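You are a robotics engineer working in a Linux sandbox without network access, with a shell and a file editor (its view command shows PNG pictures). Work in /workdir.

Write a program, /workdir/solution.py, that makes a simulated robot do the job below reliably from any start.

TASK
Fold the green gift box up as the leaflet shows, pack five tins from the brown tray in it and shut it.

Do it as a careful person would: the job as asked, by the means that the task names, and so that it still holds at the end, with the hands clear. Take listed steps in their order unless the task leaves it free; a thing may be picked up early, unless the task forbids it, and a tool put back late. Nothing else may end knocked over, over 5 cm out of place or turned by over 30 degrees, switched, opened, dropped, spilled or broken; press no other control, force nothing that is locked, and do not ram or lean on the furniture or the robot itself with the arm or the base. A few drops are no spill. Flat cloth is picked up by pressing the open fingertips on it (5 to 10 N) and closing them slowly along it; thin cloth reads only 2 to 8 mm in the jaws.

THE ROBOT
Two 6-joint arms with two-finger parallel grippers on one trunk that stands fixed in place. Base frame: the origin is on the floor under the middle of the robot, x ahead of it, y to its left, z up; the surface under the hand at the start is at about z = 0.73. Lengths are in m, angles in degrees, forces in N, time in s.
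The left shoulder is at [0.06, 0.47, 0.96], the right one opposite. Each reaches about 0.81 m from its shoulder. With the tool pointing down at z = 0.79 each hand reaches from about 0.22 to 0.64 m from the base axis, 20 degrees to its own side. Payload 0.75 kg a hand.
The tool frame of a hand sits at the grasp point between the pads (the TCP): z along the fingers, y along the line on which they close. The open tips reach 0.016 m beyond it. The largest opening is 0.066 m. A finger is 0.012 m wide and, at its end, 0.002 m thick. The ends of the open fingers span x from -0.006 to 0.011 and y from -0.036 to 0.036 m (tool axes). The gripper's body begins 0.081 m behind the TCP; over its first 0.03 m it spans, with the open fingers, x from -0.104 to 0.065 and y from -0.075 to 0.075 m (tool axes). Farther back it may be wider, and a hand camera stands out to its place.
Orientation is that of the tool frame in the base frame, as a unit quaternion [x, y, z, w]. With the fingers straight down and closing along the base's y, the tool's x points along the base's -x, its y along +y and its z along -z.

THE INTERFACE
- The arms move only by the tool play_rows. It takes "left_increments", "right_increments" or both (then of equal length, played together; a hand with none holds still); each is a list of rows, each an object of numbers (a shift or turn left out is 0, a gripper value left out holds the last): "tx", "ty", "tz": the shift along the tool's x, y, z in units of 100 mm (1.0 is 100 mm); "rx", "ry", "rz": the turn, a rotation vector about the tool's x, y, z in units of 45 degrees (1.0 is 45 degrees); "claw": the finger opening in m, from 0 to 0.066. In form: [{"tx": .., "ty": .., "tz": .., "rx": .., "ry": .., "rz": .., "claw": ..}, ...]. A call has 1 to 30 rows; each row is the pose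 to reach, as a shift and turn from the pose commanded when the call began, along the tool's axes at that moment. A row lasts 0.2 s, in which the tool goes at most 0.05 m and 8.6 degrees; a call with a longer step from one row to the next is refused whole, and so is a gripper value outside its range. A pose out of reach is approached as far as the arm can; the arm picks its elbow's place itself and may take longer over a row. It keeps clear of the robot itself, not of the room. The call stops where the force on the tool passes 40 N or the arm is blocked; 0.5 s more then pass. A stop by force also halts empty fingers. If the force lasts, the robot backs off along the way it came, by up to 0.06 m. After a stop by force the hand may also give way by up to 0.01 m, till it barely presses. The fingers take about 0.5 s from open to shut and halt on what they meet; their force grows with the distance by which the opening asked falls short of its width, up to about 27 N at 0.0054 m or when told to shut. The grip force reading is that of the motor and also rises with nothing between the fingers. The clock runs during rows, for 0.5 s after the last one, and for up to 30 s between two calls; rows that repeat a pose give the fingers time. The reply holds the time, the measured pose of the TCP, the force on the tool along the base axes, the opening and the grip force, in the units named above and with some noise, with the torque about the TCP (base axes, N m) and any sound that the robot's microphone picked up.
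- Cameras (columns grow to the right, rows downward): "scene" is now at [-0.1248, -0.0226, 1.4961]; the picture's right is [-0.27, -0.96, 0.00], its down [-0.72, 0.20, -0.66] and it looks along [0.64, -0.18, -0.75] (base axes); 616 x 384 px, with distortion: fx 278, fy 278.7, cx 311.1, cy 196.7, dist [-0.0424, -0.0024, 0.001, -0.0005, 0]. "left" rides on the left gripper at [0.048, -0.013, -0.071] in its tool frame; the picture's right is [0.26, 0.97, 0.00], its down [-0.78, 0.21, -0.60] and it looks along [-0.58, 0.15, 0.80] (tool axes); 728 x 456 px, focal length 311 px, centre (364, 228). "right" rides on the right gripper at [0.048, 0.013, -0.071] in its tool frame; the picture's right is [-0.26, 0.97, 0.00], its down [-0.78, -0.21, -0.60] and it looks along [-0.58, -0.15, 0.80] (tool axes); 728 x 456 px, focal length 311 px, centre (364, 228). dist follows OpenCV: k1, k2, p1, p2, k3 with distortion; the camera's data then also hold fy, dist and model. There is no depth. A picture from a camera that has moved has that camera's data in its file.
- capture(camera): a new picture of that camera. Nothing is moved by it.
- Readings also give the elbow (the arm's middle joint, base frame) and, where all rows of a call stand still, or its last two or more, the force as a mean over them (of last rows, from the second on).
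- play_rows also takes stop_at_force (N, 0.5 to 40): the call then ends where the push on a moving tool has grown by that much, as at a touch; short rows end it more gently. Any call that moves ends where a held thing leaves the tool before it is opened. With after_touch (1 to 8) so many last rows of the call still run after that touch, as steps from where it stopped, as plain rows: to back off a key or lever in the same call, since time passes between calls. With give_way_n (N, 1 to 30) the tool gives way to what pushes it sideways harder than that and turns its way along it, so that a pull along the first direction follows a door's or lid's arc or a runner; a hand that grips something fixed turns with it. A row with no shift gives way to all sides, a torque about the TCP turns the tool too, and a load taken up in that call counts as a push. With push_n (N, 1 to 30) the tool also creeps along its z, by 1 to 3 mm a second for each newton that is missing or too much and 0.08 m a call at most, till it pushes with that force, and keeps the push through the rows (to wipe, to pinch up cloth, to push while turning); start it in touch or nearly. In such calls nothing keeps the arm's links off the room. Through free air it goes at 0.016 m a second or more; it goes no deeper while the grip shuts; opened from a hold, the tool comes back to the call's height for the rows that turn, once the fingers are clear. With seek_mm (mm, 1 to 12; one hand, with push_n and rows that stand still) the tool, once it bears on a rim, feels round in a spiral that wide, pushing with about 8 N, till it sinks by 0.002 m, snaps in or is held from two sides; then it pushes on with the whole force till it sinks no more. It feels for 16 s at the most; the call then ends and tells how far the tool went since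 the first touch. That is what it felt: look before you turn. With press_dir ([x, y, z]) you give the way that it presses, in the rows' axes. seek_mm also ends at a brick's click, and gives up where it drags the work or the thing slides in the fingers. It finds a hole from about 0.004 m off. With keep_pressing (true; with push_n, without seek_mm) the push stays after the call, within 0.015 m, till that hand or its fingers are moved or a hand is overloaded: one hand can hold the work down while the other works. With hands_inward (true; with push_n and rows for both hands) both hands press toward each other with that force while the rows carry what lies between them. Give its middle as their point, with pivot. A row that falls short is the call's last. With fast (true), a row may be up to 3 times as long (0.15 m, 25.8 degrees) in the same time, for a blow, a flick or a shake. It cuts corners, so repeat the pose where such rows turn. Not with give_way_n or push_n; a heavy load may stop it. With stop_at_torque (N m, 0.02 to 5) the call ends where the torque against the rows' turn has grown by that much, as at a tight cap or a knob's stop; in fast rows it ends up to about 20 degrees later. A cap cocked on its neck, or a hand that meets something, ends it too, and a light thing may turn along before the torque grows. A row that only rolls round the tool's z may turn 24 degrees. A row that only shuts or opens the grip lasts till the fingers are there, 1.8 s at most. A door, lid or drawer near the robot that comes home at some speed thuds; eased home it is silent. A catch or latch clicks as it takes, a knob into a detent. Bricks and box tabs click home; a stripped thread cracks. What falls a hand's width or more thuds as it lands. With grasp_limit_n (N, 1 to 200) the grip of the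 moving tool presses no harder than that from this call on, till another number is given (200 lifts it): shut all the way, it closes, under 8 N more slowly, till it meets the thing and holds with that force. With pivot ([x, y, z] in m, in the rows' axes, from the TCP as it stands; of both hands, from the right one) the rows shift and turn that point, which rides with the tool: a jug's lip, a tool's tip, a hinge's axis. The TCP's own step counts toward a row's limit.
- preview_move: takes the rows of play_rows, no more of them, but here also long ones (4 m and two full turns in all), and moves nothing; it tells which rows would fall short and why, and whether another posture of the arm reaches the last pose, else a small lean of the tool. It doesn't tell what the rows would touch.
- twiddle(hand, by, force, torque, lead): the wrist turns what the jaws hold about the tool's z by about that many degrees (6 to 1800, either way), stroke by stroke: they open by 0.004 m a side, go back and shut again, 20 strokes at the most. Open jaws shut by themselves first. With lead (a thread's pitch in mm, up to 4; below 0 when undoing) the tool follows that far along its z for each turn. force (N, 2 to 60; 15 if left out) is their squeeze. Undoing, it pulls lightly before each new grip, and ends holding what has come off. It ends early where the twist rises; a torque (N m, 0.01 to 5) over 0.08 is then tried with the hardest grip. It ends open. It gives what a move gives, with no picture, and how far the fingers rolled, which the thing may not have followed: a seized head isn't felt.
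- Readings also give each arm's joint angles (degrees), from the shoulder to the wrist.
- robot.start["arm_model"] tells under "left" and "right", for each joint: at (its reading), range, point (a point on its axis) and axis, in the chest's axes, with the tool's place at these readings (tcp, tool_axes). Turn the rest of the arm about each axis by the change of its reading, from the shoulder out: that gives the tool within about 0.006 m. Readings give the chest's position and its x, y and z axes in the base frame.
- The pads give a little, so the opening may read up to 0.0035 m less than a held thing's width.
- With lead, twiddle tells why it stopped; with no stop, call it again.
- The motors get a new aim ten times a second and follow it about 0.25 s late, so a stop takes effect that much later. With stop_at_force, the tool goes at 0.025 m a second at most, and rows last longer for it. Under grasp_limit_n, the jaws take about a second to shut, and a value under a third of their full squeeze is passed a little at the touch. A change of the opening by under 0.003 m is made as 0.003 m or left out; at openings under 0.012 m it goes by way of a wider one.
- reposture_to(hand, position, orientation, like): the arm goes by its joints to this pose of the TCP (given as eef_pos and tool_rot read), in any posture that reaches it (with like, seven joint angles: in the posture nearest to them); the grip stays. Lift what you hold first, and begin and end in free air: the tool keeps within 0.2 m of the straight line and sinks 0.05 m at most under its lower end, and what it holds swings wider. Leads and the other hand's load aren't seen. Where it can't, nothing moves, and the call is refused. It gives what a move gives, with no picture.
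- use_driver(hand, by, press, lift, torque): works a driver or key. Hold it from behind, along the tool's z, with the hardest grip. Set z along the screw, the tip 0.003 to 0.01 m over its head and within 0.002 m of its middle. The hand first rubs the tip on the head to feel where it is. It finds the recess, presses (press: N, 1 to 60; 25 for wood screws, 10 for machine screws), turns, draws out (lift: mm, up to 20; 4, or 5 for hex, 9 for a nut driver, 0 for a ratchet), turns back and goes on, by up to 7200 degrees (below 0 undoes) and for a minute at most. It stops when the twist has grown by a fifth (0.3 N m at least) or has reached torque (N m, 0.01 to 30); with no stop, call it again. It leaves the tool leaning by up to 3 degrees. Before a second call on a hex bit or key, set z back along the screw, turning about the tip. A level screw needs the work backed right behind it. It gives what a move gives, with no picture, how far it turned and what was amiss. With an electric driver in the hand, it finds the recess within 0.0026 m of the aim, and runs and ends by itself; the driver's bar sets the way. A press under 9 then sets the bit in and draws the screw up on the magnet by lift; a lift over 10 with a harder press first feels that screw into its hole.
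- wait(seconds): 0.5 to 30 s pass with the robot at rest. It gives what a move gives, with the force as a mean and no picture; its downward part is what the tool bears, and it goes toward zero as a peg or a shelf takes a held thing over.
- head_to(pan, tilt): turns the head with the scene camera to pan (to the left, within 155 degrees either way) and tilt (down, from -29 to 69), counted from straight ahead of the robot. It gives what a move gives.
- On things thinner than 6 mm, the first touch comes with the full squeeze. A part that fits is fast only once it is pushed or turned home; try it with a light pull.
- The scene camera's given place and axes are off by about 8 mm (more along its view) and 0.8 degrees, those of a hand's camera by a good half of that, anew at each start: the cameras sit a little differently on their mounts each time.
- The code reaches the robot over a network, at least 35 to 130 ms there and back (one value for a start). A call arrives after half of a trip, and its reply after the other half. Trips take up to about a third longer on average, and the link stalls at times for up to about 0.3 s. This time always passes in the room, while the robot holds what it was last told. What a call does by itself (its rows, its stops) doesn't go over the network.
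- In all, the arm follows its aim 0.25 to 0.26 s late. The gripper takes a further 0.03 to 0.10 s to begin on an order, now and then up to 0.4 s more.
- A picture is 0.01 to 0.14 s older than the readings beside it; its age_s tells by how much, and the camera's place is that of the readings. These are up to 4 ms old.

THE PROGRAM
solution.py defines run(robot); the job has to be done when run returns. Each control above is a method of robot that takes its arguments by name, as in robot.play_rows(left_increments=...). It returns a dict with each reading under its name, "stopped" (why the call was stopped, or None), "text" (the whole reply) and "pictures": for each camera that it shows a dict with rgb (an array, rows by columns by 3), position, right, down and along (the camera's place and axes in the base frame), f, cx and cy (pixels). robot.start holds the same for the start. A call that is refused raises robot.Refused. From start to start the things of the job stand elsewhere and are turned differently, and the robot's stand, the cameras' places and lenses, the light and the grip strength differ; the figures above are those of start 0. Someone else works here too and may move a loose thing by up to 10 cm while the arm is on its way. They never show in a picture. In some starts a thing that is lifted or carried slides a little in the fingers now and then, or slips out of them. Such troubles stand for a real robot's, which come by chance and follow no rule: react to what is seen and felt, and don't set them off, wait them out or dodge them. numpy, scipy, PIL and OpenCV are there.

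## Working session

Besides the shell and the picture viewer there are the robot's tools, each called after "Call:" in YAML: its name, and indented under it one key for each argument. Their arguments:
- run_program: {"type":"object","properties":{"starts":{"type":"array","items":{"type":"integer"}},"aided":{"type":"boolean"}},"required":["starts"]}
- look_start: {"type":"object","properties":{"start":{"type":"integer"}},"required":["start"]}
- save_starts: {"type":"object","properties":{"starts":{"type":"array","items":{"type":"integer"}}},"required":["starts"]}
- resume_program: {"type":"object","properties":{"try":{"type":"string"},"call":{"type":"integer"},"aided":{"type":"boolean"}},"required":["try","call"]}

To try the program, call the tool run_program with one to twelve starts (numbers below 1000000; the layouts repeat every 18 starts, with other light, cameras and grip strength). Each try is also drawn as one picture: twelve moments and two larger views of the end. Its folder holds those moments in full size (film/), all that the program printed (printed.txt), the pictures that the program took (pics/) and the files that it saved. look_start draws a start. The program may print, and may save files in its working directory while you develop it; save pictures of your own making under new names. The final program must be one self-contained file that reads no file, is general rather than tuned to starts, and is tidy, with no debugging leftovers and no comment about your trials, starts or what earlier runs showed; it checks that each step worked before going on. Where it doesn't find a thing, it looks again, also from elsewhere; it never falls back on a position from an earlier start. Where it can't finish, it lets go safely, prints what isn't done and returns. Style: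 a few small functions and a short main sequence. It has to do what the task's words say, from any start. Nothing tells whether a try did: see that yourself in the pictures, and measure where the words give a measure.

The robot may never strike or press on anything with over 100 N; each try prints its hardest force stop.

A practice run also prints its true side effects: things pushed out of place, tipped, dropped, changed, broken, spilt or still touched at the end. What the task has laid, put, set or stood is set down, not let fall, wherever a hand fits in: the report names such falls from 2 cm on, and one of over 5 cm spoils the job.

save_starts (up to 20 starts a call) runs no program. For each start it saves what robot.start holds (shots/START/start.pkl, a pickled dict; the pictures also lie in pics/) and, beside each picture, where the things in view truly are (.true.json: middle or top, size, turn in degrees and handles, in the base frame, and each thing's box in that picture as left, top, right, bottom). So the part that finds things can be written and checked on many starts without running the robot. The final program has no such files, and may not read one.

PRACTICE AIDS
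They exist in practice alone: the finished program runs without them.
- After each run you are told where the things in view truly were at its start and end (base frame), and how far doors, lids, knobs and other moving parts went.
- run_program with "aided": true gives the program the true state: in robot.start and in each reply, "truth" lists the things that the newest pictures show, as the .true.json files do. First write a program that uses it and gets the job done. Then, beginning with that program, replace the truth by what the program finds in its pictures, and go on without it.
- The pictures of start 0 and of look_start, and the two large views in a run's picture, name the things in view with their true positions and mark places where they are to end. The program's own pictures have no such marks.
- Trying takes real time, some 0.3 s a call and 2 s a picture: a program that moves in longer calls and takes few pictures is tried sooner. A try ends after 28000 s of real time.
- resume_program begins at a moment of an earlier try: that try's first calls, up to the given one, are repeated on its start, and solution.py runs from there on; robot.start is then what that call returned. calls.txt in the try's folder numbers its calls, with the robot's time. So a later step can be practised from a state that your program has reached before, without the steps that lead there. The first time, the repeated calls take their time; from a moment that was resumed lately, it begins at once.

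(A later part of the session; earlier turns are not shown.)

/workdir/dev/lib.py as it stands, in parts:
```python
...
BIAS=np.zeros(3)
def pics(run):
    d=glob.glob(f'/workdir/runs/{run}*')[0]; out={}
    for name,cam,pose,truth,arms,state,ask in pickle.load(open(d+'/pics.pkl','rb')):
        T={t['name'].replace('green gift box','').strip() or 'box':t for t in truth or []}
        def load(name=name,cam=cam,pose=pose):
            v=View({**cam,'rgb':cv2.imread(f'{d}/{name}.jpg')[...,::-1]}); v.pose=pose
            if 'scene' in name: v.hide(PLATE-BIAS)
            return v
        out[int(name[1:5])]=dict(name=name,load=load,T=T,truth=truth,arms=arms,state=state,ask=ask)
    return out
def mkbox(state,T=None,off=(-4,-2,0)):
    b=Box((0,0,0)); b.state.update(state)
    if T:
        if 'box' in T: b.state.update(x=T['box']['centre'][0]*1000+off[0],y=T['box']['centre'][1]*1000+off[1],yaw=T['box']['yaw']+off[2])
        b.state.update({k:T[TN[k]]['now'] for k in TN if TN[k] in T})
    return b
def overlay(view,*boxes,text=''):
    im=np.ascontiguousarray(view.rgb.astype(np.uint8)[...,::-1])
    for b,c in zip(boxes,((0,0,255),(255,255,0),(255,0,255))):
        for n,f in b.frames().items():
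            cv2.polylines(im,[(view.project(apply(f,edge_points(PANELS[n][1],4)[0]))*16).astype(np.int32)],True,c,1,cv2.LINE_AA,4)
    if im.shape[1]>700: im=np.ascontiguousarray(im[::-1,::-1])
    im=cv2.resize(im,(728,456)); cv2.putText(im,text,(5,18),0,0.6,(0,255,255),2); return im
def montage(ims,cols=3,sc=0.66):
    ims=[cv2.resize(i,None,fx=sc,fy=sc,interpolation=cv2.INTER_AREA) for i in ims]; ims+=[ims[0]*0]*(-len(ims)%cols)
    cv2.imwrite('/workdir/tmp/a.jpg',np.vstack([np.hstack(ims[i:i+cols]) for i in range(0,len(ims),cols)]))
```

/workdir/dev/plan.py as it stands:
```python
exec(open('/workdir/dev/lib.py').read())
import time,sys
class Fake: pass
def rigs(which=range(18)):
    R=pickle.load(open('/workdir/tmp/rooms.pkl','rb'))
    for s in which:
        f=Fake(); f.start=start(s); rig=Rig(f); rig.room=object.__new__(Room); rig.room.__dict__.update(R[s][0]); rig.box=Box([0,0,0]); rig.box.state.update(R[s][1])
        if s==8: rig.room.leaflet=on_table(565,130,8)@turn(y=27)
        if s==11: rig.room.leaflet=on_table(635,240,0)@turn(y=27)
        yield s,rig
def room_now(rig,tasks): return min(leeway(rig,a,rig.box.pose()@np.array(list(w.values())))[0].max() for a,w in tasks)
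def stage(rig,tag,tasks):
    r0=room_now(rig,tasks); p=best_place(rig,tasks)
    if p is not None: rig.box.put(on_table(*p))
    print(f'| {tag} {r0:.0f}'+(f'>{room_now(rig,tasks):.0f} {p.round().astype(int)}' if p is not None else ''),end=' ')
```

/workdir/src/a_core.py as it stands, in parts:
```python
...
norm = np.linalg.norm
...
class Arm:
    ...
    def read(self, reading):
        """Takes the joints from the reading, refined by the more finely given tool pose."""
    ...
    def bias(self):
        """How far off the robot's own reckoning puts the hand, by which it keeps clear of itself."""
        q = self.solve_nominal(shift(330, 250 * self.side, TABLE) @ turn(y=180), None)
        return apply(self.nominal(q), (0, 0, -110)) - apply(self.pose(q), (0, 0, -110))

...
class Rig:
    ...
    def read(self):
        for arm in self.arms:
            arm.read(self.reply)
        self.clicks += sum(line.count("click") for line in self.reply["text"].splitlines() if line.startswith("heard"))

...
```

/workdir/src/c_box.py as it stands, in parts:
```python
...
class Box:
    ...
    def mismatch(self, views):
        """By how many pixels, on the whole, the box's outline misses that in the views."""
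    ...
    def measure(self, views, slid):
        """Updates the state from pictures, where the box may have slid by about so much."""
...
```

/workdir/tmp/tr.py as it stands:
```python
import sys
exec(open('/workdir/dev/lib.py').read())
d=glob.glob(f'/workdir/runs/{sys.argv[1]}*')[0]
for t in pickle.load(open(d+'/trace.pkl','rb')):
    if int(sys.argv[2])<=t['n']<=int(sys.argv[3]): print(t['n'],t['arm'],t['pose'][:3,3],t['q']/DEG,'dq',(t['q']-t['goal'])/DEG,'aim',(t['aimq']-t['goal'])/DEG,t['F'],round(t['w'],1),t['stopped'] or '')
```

```bash
cd /workdir && for s in 2 11 4; do echo == $s; sed -n '/MARK ready/,$p' runs/059_start$s/printed.txt | grep -v '^\. [0-9]* see' | cut -c1-130 | sed -n 1,$([ $s = 2 ] && echo 14 || echo 32)p; done; echo; sed -n '/MARK ready/,$p' runs/059_start8/printed.txt | grep -v '^\. [0-9]* see' | cut -c1-130 | sed -n 8,14p
```

```text
== 2
MARK ready call 93 t 134.7
. tins [[-118.0, -355.0], [-137.0, -425.0], [-88.0, -474.0], [-68.0, -406.0], [-187.0, -372.0]]
. choose left 564 (270, 180, -27) room 6.0 [-5. 34. 11.]
.   tin [-118.3 -355.3    6. ] [-121.  -356.7    6. ] [ 306.9 -103.3  736. ]
.  101 tin    [-101, -360, 19, -1, 0, 1] w 40.5 g 33.4 F [  6 -12  -1] 
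.  111 put    [27, 61, 16, -1, -3, 0] w 40.5 g 33.1 F [-3  2  4] 
. tins [[-137.0, -425.0], [-88.0, -474.0], [-68.0, -406.0], [-187.0, -372.0], [29.0, 40.0]]
SLIDE [310.5 273.4  18.2] -> [335.  153.5  18.2]
. choose left 16 (0, 60, 0, 20) room 23.0 [-14.  64. -31.]
Setback: the left arm: stopped in row 3 (left hand): the force on the tool passed its limit at 52 N (the readings are from after t
123 back [0.305, 0.266, 0.731] 18.0 0 
. tins [[-137.0, -425.0], [-88.0, -474.0], [-68.0, -406.0], [-187.0, -372.0], [30.0, 39.0]]
SLIDE [310.6 273.3  18.2] -> [335.  153.5  18.2]
. choose left 16 (0, 60, 0, 20) room 23.0 [-14.  64. -31.]
== 11
MARK ready call 61 t 92.2
. tins [[23.0, -369.0], [43.0, -438.0], [114.0, -455.0], [94.0, -386.0], [160.0, -403.0]]
. choose left 877 (300, 15, -36) room 3.0 [-7. 21. 10.]
.   tin [  22.7 -369.5    6. ] [  21.9 -366.     6. ] [421.4 -70.2 736. ]
.  71 tin    [44, -363, 25, 2, -4, 6] w 40.5 g 33.1 F [  6 -10  -1] 
.  79 put    [30, 62, 21, 0, -3, 5] w 40.5 g 33.4 F [-9  4 17] 
. tins [[43.0, -438.0], [93.0, -386.0], [114.0, -455.0], [160.0, -403.0], [25.0, 39.0]]
SLIDE [397.  295.6   0.4] -> [319.  173.    0.4]
. choose left 0 (0, 60, 0, 0) room 19.0 [  0.  53. -19.]
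Setback: the left arm: stopped in row 2 (left hand): the force on the tool passed its limit at 40 N (the readings are from after t
91 back [0.406, 0.291, 0.731] 0.0 0 
. tins [[43.0, -438.0], [93.0, -386.0], [114.0, -455.0], [160.0, -403.0], [28.0, 36.0]]
SLIDE [397.1 295.5   0.4] -> [319.  173.    0.4]
. choose left 0 (0, 60, 0, 0) room 20.0 [  0.  53. -19.]
 106 see [334. 197.   1.] err [3.1 2.2 0.2] mis [0.3] 
SLIDE [334.  196.8   0.6] -> [315.  173.    0.6]
. choose left 0 (0, 60, 0, 0) room 20.0 [  0.  52. -38.]
 113 see [318. 173.   1.] err [4.5 1.5 0.2] mis [0.3] 
. tins [[122.0, -314.0], [173.0, -263.0], [194.0, -332.0], [240.0, -280.0], [37.0, 49.0]]
Setback: the left hand has no room
118 back [0.323, 0.167, 0.732] 0.0 0 
. tins [[122.0, -314.0], [173.0, -263.0], [194.0, -332.0], [240.0, -280.0], [37.0, 49.0]]
. choose left 1012 (300, 210, -44) room -6.0 [-25.  16.  31.]
.   tin [ 173.1 -262.8    6. ] [ 171.9 -260.4    6. ] [491.5 -87.5 736. ]
.  131 tin    [173, -263, 14, -1, 1, -6] w 0.0 g 23.7 F [0 0 2] 
ATTEMPT FAILED 131 the tin is not between the fingers
. tins [[239.0, -280.0], [194.0, -331.0], [118.0, -321.0], [37.0, 49.0], [136.0, -285.0]]
Setback: the right hand has no room
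138 back [0.323, 0.167, 0.732] 0.0 0 
. tins [[239.0, -280.0], [193.0, -331.0], [118.0, -321.0], [37.0, 49.0], [136.0, -285.0]]
Setback: the right hand has no room
143 back [0.323, 0.167, 0.732] 0.0 0 
== 4
MARK ready call 61 t 90.0
. tins [[-174.0, -349.0], [-102.0, -348.0], [-210.0, -409.0], [-177.0, -473.0], [-139.0, -411.0]]
SLIDE [389.6 279.   21.3] -> [315.  182.   21.3]
. choose left 13 (0, 20, 225, 0) room 21.0 [-0. 53. 85.]
 66 see [391. 282.  21.] err [ 1.4  2.6 -0.1] mis [0.2] 
 73 see [352. 225.  17.] err [ 1.4  2.5 -0.4] mis [0.2] 
SLIDE [352.  224.5  16.9] -> [323.  173.   16.9]
. choose left 13 (0, 20, 225, 0) room 22.0 [-0. 53. 79.]
 76 see [352. 225.  17.] err [ 1.3  2.8 -0.4] mis [0.2] 
SLIDE [328.3 180.5  14.1] -> [331.  173.   14.1]
. choose left 5 (0, 60, 225, 0) room 19.0 [-0. 52. 78.]
. tins [[-45.0, -280.0], [26.0, -271.0], [-74.0, -344.0], [-33.0, -403.0], [-3.0, -337.0]]
. choose left 1014 (270, 180, -44) room 2.0 [-59.  21.  77.]
.   tin [  26.  -270.7    6. ] [  26.2 -269.6    6. ] [420.8 -81.7 736. ]
.  100 tin    [7, -276, 19, 1, -2, 0] w 40.5 g 24.9 F [-2  3  3] 
.  110 put    [25, 62, 16, -1, -3, -1] w 40.5 g 24.4 F [-2  2  6] 
. tins [[-74.0, -344.0], [-45.0, -280.0], [-33.0, -403.0], [-3.0, -337.0], [29.0, 39.0]]
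. choose left 858 (270, 180, -36) room 3.0 [-25.  24.  37.]
.   tin [ -45.2 -280.1    6. ] [ -19.1 -265.6    6. ] [375.9 -89.  736. ]
.  119 tin    [-39, -271, 21, 0, -2, 2] w 40.5 g 25.0 F [-2  2  4] 
.  127 put    [-37, 63, 17, -2, -1, 1] w 40.5 g 25.6 F [-6  5  7] 
. tins [[-74.0, -344.0], [-33.0, -403.0], [-3.0, -337.0], [-39.0, 41.0], [29.0, 39.0]]
Setback: the right hand has no room
134 back [0.341, 0.174, 0.731] 14.0 0 
. tins [[-74.0, -344.0], [-34.0, -403.0], [-3.0, -337.0], [-39.0, 41.0], [29.0, 39.0]]
. choose right 135 (90, 60, -44) room -4.0 [  56.   56. -125.]
.   tin [  -3.5 -337.     6. ] [  -4.5 -339.9    6. ] [ 408.6 -157.5  736. ]
.  147 tin    [14, -333, 20, -1, 2, 0] w 40.3 g 25.0 F [-1  0  1] 
ATTEMPT FAILED 152 the box does not look as it should
. tins [[-5.0, -335.0], [-74.0, -344.0], [-33.0, -403.0], [-39.0, 41.0], [29.0, 39.0]]
Setback: the right hand has no room
159 back [0.341, 0.174, 0.731] 14.0 0 

. choose right 790 (90, 60, -36) room 6.0 [  58.   43. -129.]
ATTEMPT FAILED 90 the tin is no longer there
. tins [[-74.0, -252.0], [-142.0, -379.0], [-37.0, -313.0], [-108.0, -315.0], [-71.0, -377.0]]
. choose right 790 (90, 60, -36) room 6.0 [  58.   43. -129.]
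ATTEMPT FAILED 96 the tin is no longer there
. tins [[-74.0, -252.0], [-141.0, -379.0], [-107.0, -315.0], [-37.0, -313.0], [-71.0, -377.0]]
. choose right 790 (90, 60, -36) room 6.0 [  58.   43. -129.]
```

```bash
cd /workdir && cat > tmp/m.py <<'E'
import sys,glob,cv2,numpy as np
# usage: m.py cols scale run:call ...
ims=[]
for a in sys.argv[3:]:
    r,ns=a.split(':')
    for n in ns.split(','):
        fs=sorted(glob.glob(f'/workdir/runs/{r}/v{int(n):04d}_*.jpg')) if n.isdigit() else sorted(glob.glob(f'/workdir/runs/{r}/v*{n.split("#")[0]}*.jpg'))[int(n.split('#')[1]):][:1]
        for f in fs:
            im=cv2.imread(f)
            if im.shape[1]>700: im=np.ascontiguousarray(im[::-1,::-1])
            im=cv2.resize(im,(728,456)); cv2.putText(im,r+' '+f.split('/')[-1][:-4],(5,20),0,0.7,(0,255,255),2); ims.append(im)
c,sc=int(sys.argv[1]),float(sys.argv[2])
ims=[cv2.resize(i,None,fx=sc,fy=sc,interpolation=cv2.INTER_AREA) for i in ims]; ims+=[ims[0]*0]*(-len(ims)%c)
cv2.imwrite('/workdir/tmp/a.jpg',np.vstack([np.hstack(ims[i:i+c]) for i in range(0,len(ims),c)]))
E
python3 tmp/m.py 3 0.66 059_start14:115,136 059_start8:90 059_start2:scene_back#0,left_back#0 059_start11:scene_back#0 059_start5:scene_back#0 059_start11:128,scene_end#0
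```

```text
(no output)
```

View /workdir/tmp/a.jpg

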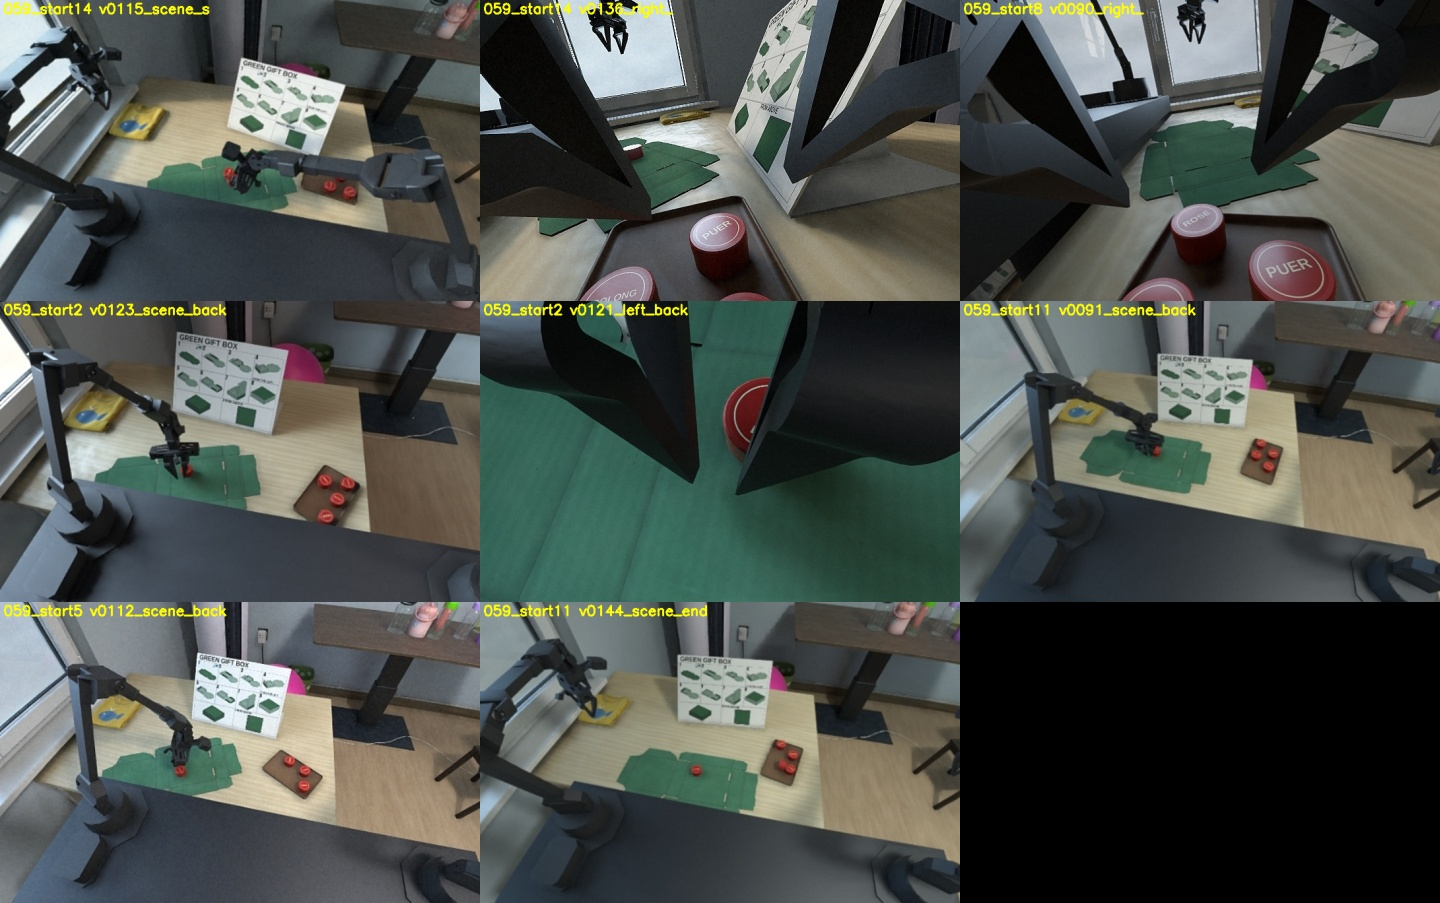

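```bash
cd /workdir && cat > tmp/t14.py <<'E'
exec(open('/workdir/dev/lib.py').read())
ims=[]
for run,n in (('059_start14',114),('059_start3',131),('059_start6',103),('059_start8',90)):
    P=pics(run); b=mkbox(P[n]['state']); v=P[n]['load'](); 
    print(run,P[n]['name'],b.mismatch([v]),n+1 in P and b.mismatch([P[n+1]['load']()]))
    ims.append(overlay(v,b))
    for im in (v.vote*127+128,v.red*255): ims.append(cv2.cvtColor(im.astype(np.uint8),cv2.COLOR_GRAY2BGR)[::-1,::-1])
print(v.rgb[::-1,::-1][305:400:6,365].round().tolist())
montage(ims,3,0.6)
E
python3 tmp/t14.py; python3 tmp/tr.py 059_start11 124 133 | cut -c1-200;  python3 - <<'E'
exec(open('/workdir/dev/lib.py').read())
for s in (1,2,3,4,5,6,8,9,11,14,16,17):
    P=pics(f'059_start{s}/' [:-1]) if s!=1 else None
    d=f'/workdir/runs/059_start{s}'; last=None; out=[]
    for name,cam,pose,truth,arms,state,ask in pickle.load(open(d+'/pics.pkl','rb')):
        for t in truth or []:
            if t['name']=='green gift box' and not state:
                c=np.array(t['centre'][:2])*1000
                if last is not None and norm(c-last)>2: out.append((name,(c-last).round().tolist()))
                last=c
    print(s,out,open(d+'/printed.txt').read().split('MARK')[0].replace('\n',' | ')[:330] if s in(2,9,16) else '')
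E
```

```text
059_start14 v0114_right_s 14.478048780487805 0.8547008547008547
059_start3 v0131_right_s 15.371980676328503 0.7407407407407407
059_start6 v0103_right_s 15.150837988826815 0.9259259259259259
059_start8 v0090_right_ 1.0797101449275361 False
[[41.0, 70.0, 59.0], [162.0, 148.0, 161.0], [158.0, 144.0, 161.0], [154.0, 146.0, 158.0], [154.0, 150.0, 157.0], [141.0, 125.0, 138.0], [143.0, 127.0, 142.0], [148.0, 136.0, 150.0], [147.0, 133.0, 148.0], [44.0, 15.0, 17.0], [33.0, 3.0, 1.0], [31.0, 3.0, 0.0], [29.0, 2.0, 1.0], [30.0, 2.0, 1.0], [27.0, 2.0, 1.0], [24.0, 2.0, 1.0]]
124 left [496.5 -90.8 774.1] [-51.7  63.7  47.7 -10.8  25.4  16.1] dq [ 0.2 -0.  -0.4  0.4  0.3 -0.2] aim [-0.1 -2.2 -0.6 -0.8 -0.2  0.5] [1.5, -1.3, -7.1] 61.6 
125 left [497.5 -91.9 776. ] [-51.7  63.6  47.7 -11.2  24.9  16.4] dq [ 0.2 -0.1 -0.4  0.1 -0.1  0.2] aim [-0.1 -1.5  0.3 -0.9 -1.   0.5] [2.1, -3.5, -2.3] 61.6 
126 left [494.2 -89.5 765.9] [-51.7  64.3  47.7 -11.2  25.6  16.3] dq [ 0.2  0.6 -0.4  0.   0.5  0. ] aim [-0.1  0.2  0.3 -0.9 -0.3  0.3] [-7.7, 9.4, 3.5] 61.6 
127 left [501.2 -97.3 765. ] [-51.8  66.1  45.5 -11.7  23.1  16.2] dq [ 0.1 -0.2 -1.6  0.5 -0.3 -1.1] aim [-0.1  0.  -0.5 -0.9 -1.   0.5] [-6.7, 10.0, 10.1] 61.6 
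128 left [499.7 -96.7 764.2] [-51.8  65.9  46.1 -12.2  23.   15.7] dq [ 0.1 -0.5 -1.  -0.  -0.4 -1.6] aim [-0.1  0.1  0.6 -1.  -0.3  0.5] [9.9, -12.3, 9.2] 61.6 
129 left [499.1 -96.7 764. ] [-51.8  65.9  46.2 -12.4  23.1  15.4] dq [ 0.1 -0.5 -0.9 -0.2 -0.3 -1.9] aim [-0.1  0.1  1.  -1.  -0.3  0.5] [3.7, -5.9, 9.1] 61.6 
130 left [499.6 -96.  764. ] [-51.8  65.9  46.2 -11.6  23.2  14.9] dq [ 0.  -0.5 -1.   0.6 -0.2 -2.4] aim [-0.1  0.1  1.  -0.6 -0.3  0.5] [1.3, 0.6, 11.3] 61.6 
131 left [492.6 -90.3 744.2] [-51.9  66.9  47.  -11.6  23.7  16.8] dq [-0.1  0.5 -0.2  0.6  0.3 -0.5] aim [-0.1  0.1  1.  -0.7 -0.3  0.5] [-0.5, 0.2, 1.9] 0.0 
132 left [491.7 -89.5 740.3] [-51.9  67.3  46.6 -11.6  24.1  16.9] dq [ 0.   0.4 -0.3 -0.   0.4  0.1] aim [-0.1  0.1  0.1 -0.7 -0.3  0.3] [-11.0, 13.7, 4.6] 50.8 
133 left [490.8 -89.6 837.6] [-51.9  57.1  47.5  -8.   33.6  12.8] dq [-0.   0.3 -0.2 -0.3  0.3  0.3] aim [-0.1 -2.2  0.  -0.7 -0.3  0.3] [1.5, -1.5, -6.7] 50.8 
1 [] 
2 [] left [112, 180, 149, 197, 162, 149, 138, 137, 98, 109] 1.4 | left [112, 183, 149, 196, 162, 162, 139, 134, 98, 110] 1.3 | right [111, 194, 125, 244, 304, 263, 189, 145, 145, 143] 1.0 | 
3 [] 
4 [] 
5 [] 
6 [] 
8 [] 
9 [] left [112, 221, 162, 228, 149, 134, 149, 149, 138, 179] 2.3 | left [112, 212, 163, 221, 154, 133, 148, 150, 142, 176] 1.6 | left [112, 209, 164, 221, 153, 131, 147, 149, 143, 171] 1.4 | right [112, 227, 243, 320, 331, 282, 275, 201, 185, 177] 0.7 | 
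11 [] 
14 [] 
16 [] left [112, 199, 170, 217, 138, 128, 143, 110, 132, 180] 1.4 | left [112, 195, 169, 204, 136, 127, 143, 109, 134, 180] 1.4 | right [112, 208, 267, 266, 295, 262, 235, 198, 173, 165] 1.1 | 
17 [] 
```

View /workdir/tmp/a.jpg

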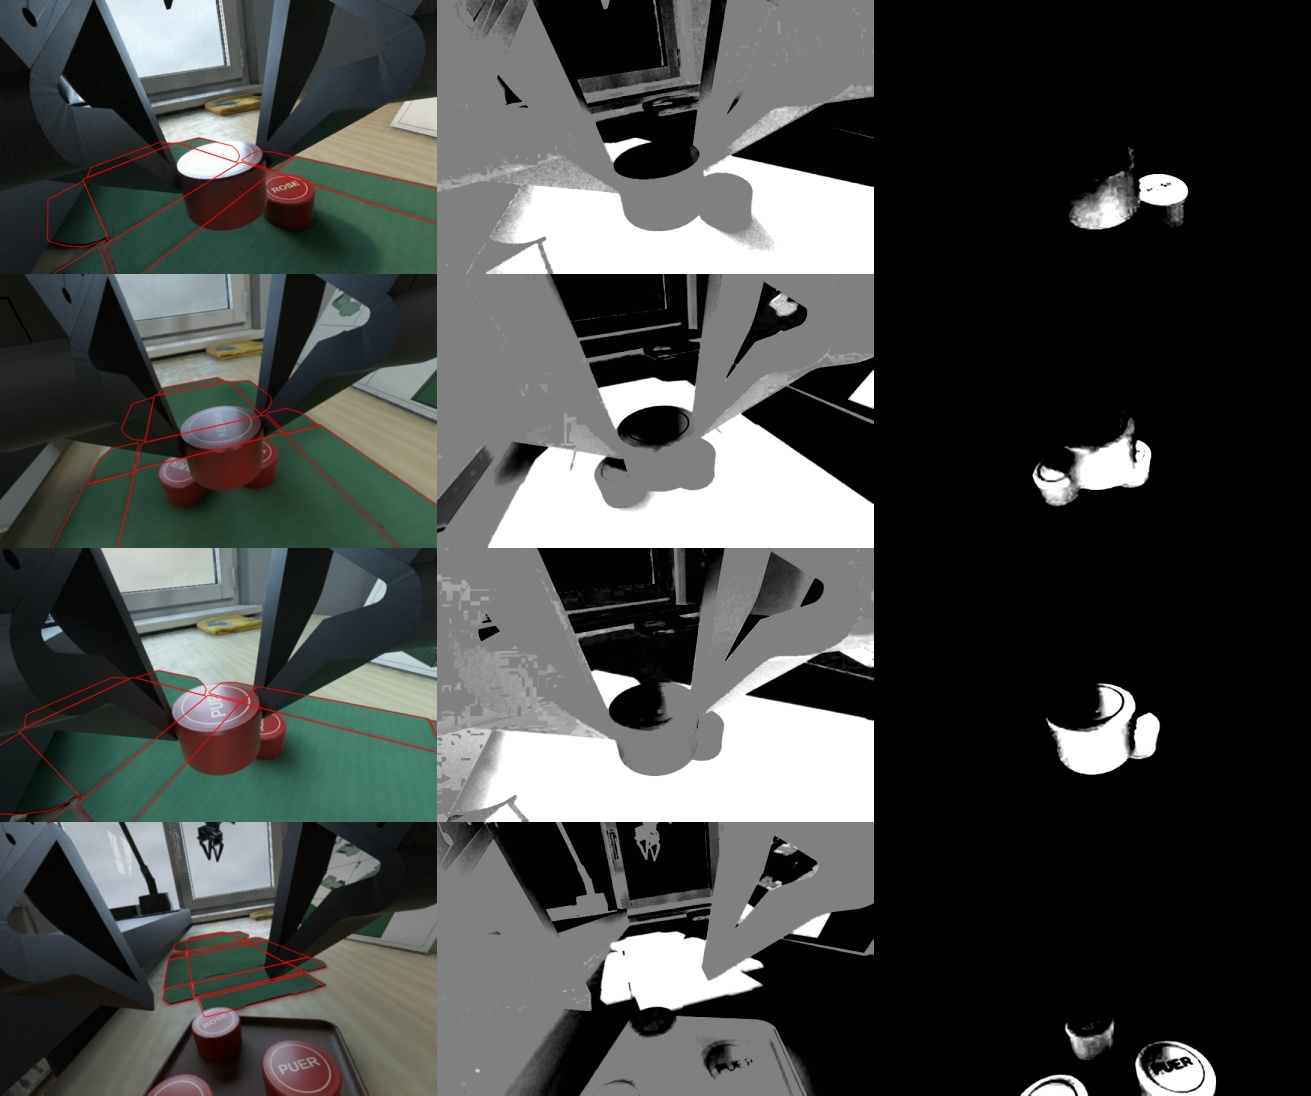

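```bash
cd /workdir; grep -h "ATTEMPT\|!!" runs/059_*/printed.txt | sed 's/[0-9]\+//g' | cut -c1-90 | sort | uniq -c; grep -l "left the tool" runs/*/printed.txt; cat > tmp/t15.py <<'E'
exec(open('/workdir/dev/lib.py').read())
for s in (1,2,3,4,5,6,8,9,11,14,16,17):
    d=f'/workdir/runs/059_start{s}'; last=None; out=[]
    for name,cam,pose,truth,arms,state,ask in pickle.load(open(d+'/pics.pkl','rb')):
        T=np.array([t['centre'] for t in truth or [] if t['name']=='tin']).reshape(-1,3)*1000
        if last is None and len(T)==5: last=T
        if last is not None:
            for t in T:
                dd=norm(last-t,axis=1)
                if dd.min()>8 and 747<t[2]<760: out.append((name,t.round().tolist(),dd.min().round()))
                last=np.vstack([last,t])
    print(s,out)
E
python3 tmp/t15.py
```

```text
     84 ATTEMPT FAILED  the box does not look as it should
      6 ATTEMPT FAILED  the tin is no longer there
      3 ATTEMPT FAILED  the tin is not between the fingers
runs/031_start15/printed.txt
runs/054_start3/printed.txt
runs/056_start9/printed.txt
1 []
2 []
3 [('v0315_scene_s', [400.0, -280.0, 749.0], np.float64(16.0))]
4 [('v0116_left_', [392.0, -94.0, 749.0], np.float64(30.0))]
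5 []
6 []
8 [('v0147_right_', [336.0, -241.0, 749.0], np.float64(29.0))]
9 []
11 [('v0135_scene_s', [452.0, -122.0, 757.0], np.float64(27.0)), ('v0135_scene_s', [441.0, -154.0, 749.0], np.float64(9.0))]
14 [('v0143_scene_s', [407.0, -176.0, 749.0], np.float64(33.0))]
16 []
17 []
```

```bash
cd /workdir && cat tmp/t3.py; grep -v '^\.' runs/055_start0/printed.txt | sed -n '/MARK flap/,$p' | cut -c1-150; grep "choose\|tin \|put " runs/055_start0/printed.txt | tail -24 | cut -c1-110
```

```text
exec(open('/workdir/dev/plan.py').read())
out={}
for s,rig in rigs(map(int,sys.argv[1:])):
    t=time.time(); print(s,end=' '); B=rig.box; L,R=rig.arms
    def panel(n,to): stage(rig,n[0]+n.split()[-1][0],[(L,bend_ways(B,n)),(L,pinch_ways(B,n))]); B.state[n]=to
    for n in sorted(SIDES,key=lambda n:-room_for(rig,L,bend_ways(B,n))): panel(n,82)
    for n in EARS: stage(rig,'e',[(R,FRONT_HOLDS),(L,ear_ways(B,n))]); B.state[n]=80
    panel('lining',54)
    stage(rig,'curl',[(L,INSIDE_HOLDS),(R,curl_ways(B)),(L,CREST_PRESSES)])
    L.q=L.solve(parked(L)); R.q=R.solve(parked(R)); g,q=choose(rig,R,sparing(rig,R,curl_ways(B),CREST_PRESSES)); R.q=R.solve(B.pose()@g.clamp(17),q); R.width=9
    print('crest',round(room_for(rig,L,CREST_PRESSES,False)),choose(rig,L,CREST_PRESSES)[0],end=' '); R.q=R.solve(parked(R))
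    B.state.update(front=90,rim=90,lining=90)
    for n in ('far wing','near wing','flap'): panel(n,92)
    stage(rig,'back',[(R,BOTTOM_HOLDS),(L,back_ways(B))])
    def both(a,b):
        w,q=choose(rig,R,a); R.q=R.solve(B.pose()@a[w][1],q); r=leeway(rig,L,B.pose()@np.array(list(b.values())),False)[0].max(); R.q=R.solve(parked(R)); print(f'({r:.0f})',end=' ')
    L.q=L.solve(parked(L))
    try: both(BOTTOM_HOLDS,back_ways(B))
    except Exception as e: print(e,end='')
    B.state['back']=40
    stage(rig,'lid',[(R,RIM_HOLDS),(L,lid_ways(B))]); both(RIM_HOLDS,lid_ways(B))
    print(round(time.time()-t))
MARK flap call 529 t 1001.1
SLIDE [407.7 108.9  -4.3] -> [332.  59.  -5.]
 532 see [408. 108.  -4.] rim=91/82 lining=91/97
 540 see [339.  56.  -5.] err [ 4.6 -1.   0.5] mis [0.6 0.2] rim=91/82 lining=91/97
 544 see [337.  57.  -5.] err [ 2.8 -0.2  0.1] mis [0.4 0.1] rim=91/82 lining=91/97
 550 see [336.  57.  -5.] rim=91/82 lining=91/97
 568 see [338.  55.  -6.] rim=91/82 lining=91/97 back=23/28 lid=4/-1 near wing=95/90
MARK back call 568 t 1077.0
 571 see [339.  56.  -6.] err [ 3.3 -0.   0.5] mis [0.6] near wing=95/90
 580 see [338.  56.  -6.] rim=91/82
 587 see [339.  56.  -6.] err [2.7 0.3 0.4] mis [0.7] near wing=95/90
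 596 see [339.  57.  -6.] err [2.4 1.4 0.6] mis [11.7  1. ] rim=91/82
 604 see [339.  57.  -6.] err [2.6 0.8 0.5] mis [0.6] 
 613 see [338.  57.  -6.] err [1.4 1.3 0.6] mis [3.9 0.9] rim=91/82 lining=91/97
 634 see [337.  57.  -6.] err [0.7 0.9 0.5] mis [12.3  0.7] rim=91/82 lining=91/97 near back ear=88/83
 650 see [337.  57.  -6.] err [1.3 1.1 0.6] mis [4.7 0.8] rim=89/82 lining=89/97 near back ear=91/83
 660 see [339.  57.  -5.] err [2.9 1.5 1.1] mis [0.7] 
MARK tins call 660 t 1234.3
 663 see [338.  57.  -6.] lining=83/97 near back ear=89/83
 674 see [337.  58.  -5.] err [1.  1.7 1.2] mis [14.9  1.3] lining=83/97 lid=76/72 flap=87/80 near back ear=84/90
685 back [0.342, 0.056, 0.731] -3.0 0 BW=88 FW=90 IW=97 LLW=90 LS=90 L=94 LF=86 RLW=90 RS=90 WT=82
  shut? 0.20618556701030927 179.97025359324346
MARK lid call 693 t 1341.0
694 end [0.342, 0.056, 0.731] -3.0 0 
                                                                                                                                                      
. choose right 0 (-35, -33, -90, 18) room 13.0 [ 10.  49. 150.]
. choose left 8  room 9.0 [-59.  51. -54.]
. choose right 490 (120, 60, -36) room 4.0 [  48.   52. -114.]
.   tin [  18.9 -154.3    6. ] [  15.3 -154.9    6. ] [339.3 -99.8 736. ]
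.  576 tin    [31, -140, 20, 1, 1, 1] w 40.3 g 26.6 F [-4 -4  3] 
.  583 put    [17, 58, 17, 1, 0, 1] w 40.3 g 26.8 F [-6 -9  9] 
. choose right 529 (90, 90, -36) room 7.0 [ 57.  34. -99.]
.   tin [  92.6 -152.     6. ] [  88.6 -151.9    6. ] [ 411.7 -103.9  736. ]
.  592 tin    [109, -146, 20, 0, 2, 0] w 40.6 g 26.8 F [-5 -4  3] 
.  600 put    [-10, 48, 17, 1, 0, 0] w 40.6 g 27.2 F [-3 -7  9] 
. choose right 101 (90, 75, -27) room 10.0 [ 41.  35. -87.]
.   tin [  69.6 -220.2    6. ] [  66. -220.    6.] [ 382.9 -168.8  736. ]
.  609 tin    [86, -216, 18, 0, 1, -1] w 40.6 g 26.8 F [-5 -3  2] 
.  619 put    [-17, 10, 15, 1, -1, 0] w 40.3 g 26.9 F [ -6 -10   8] 
. choose right 202 (120, 90, -27) room 12.0 [  38.   47. -111.]
.   tin [  -1.3 -233.7    6. ] [  -3.9 -235.     6. ] [ 311.8 -176.7  736. ]
.  630 tin    [12, -221, 17, 1, 1, -1] w 40.3 g 27.0 F [-2 -2  2] 
.  637 put    [53, -36, 15, 2, 0, -1] w 40.3 g 26.7 F [-1 -3  6] 
. choose right 63 (90, 75, -15) room 13.0 [ 16.  50. -62.]
.   tin [ 138.9 -205.8    6. ] [ 136.4 -206.4    6. ] [ 453.8 -162.3  736. ]
.  646 tin    [157, -204, 19, 0, 1, 1] w 40.6 g 26.7 F [-4 -3  4] 
.  656 put    [-47, -31, 16, 3, 1, 1] w 40.6 g 26.7 F [-1 -3  6] 
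. choose right 9 (35, -87, 105, -35, 50) room 20.0 [ 41.  47. -81.]
. choose left 2 (-30, 90, 22) room 22.0 [-27.  54. -69.]
```

```bash
cd /workdir && cat dev/plan.py; cat > tmp/t16.py <<'E'
exec(open('/workdir/tmp/t11.py').read().split("if __name__")[0])
import sys
ims=[]
for run in ('055_start0','057_start7','055_start13','056_start9','053_start15'):
    P=pics(run); ns=sorted(P); H=[];A=[]
    try: BIAS=load(run,'ready').left.bias()
    except Exception: BIAS=np.array([8,0,0])
    for i,n in enumerate(ns[:-2]):
        if P[n]['name'].endswith('scene_s') and P[n]['state']:
            views=[n-1,n] if n-1 in P and P[n-1]['ask'] else [n]
            loose,slid=P[views[0]]['ask']
            if len(loose)>2: continue
            b=mkbox(P[n]['state']); b.loose=loose; V=[P[k]['load']() for k in views]; b.measure(V,slid)
            m=[b.mismatch([v]) for v in V]; H.append(m[-1]); A+=m[:-1]
            for k,v,x in zip(views,V,m):
                if x>(2.5 if 'scene' in P[k]['name'] else 5): ims.append(overlay(v,b,text=f'{run} {k} {x:.1f}'))
    print(run,'head',np.percentile(H,[50,90,100]),'hand',np.percentile(A,[50,90,100]))
print(len(ims)); montage(ims[:12],3,0.6)
E
python3 tmp/t16.py
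```

```text
exec(open('/workdir/dev/lib.py').read())
import time,sys
class Fake: pass
def rigs(which=range(18)):
    R=pickle.load(open('/workdir/tmp/rooms.pkl','rb'))
    for s in which:
        f=Fake(); f.start=start(s); rig=Rig(f); rig.room=object.__new__(Room); rig.room.__dict__.update(R[s][0]); rig.box=Box([0,0,0]); rig.box.state.update(R[s][1])
        if s==8: rig.room.leaflet=on_table(565,130,8)@turn(y=27)
        if s==11: rig.room.leaflet=on_table(635,240,0)@turn(y=27)
        yield s,rig
def room_now(rig,tasks): return min(leeway(rig,a,rig.box.pose()@np.array(list(w.values())))[0].max() for a,w in tasks)
def stage(rig,tag,tasks):
    r0=room_now(rig,tasks); p=best_place(rig,tasks)
    if p is not None: rig.box.put(on_table(*p))
    print(f'| {tag} {r0:.0f}'+(f'>{room_now(rig,tasks):.0f} {p.round().astype(int)}' if p is not None else ''),end=' ')
055_start0 head [1.1 1.7 3.1] hand [ 0.7  2.2 13.3]
057_start7 head [0.7 1.2 1.8] hand [0.4 1.2 5.2]
055_start13 head [1.  1.4 1.7] hand [0.7 1.8 9.7]
056_start9 head [0.8 0.9 1. ] hand [1.  1.2 1.2]Traceback (most recent call last):
  File "/workdir/tmp/t16.py", line 13, in <module>
    b=mkbox(P[n]['state']); b.loose=loose; V=[P[k]['load']() for k in views]; b.measure(V,slid)
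                                                                              ~~~~~~~~~^^^^^^^^
  File "<string>", line 702, in measure
  File "<string>", line 687, in scan
AttributeError: 'tuple' object has no attribute 'values'
```

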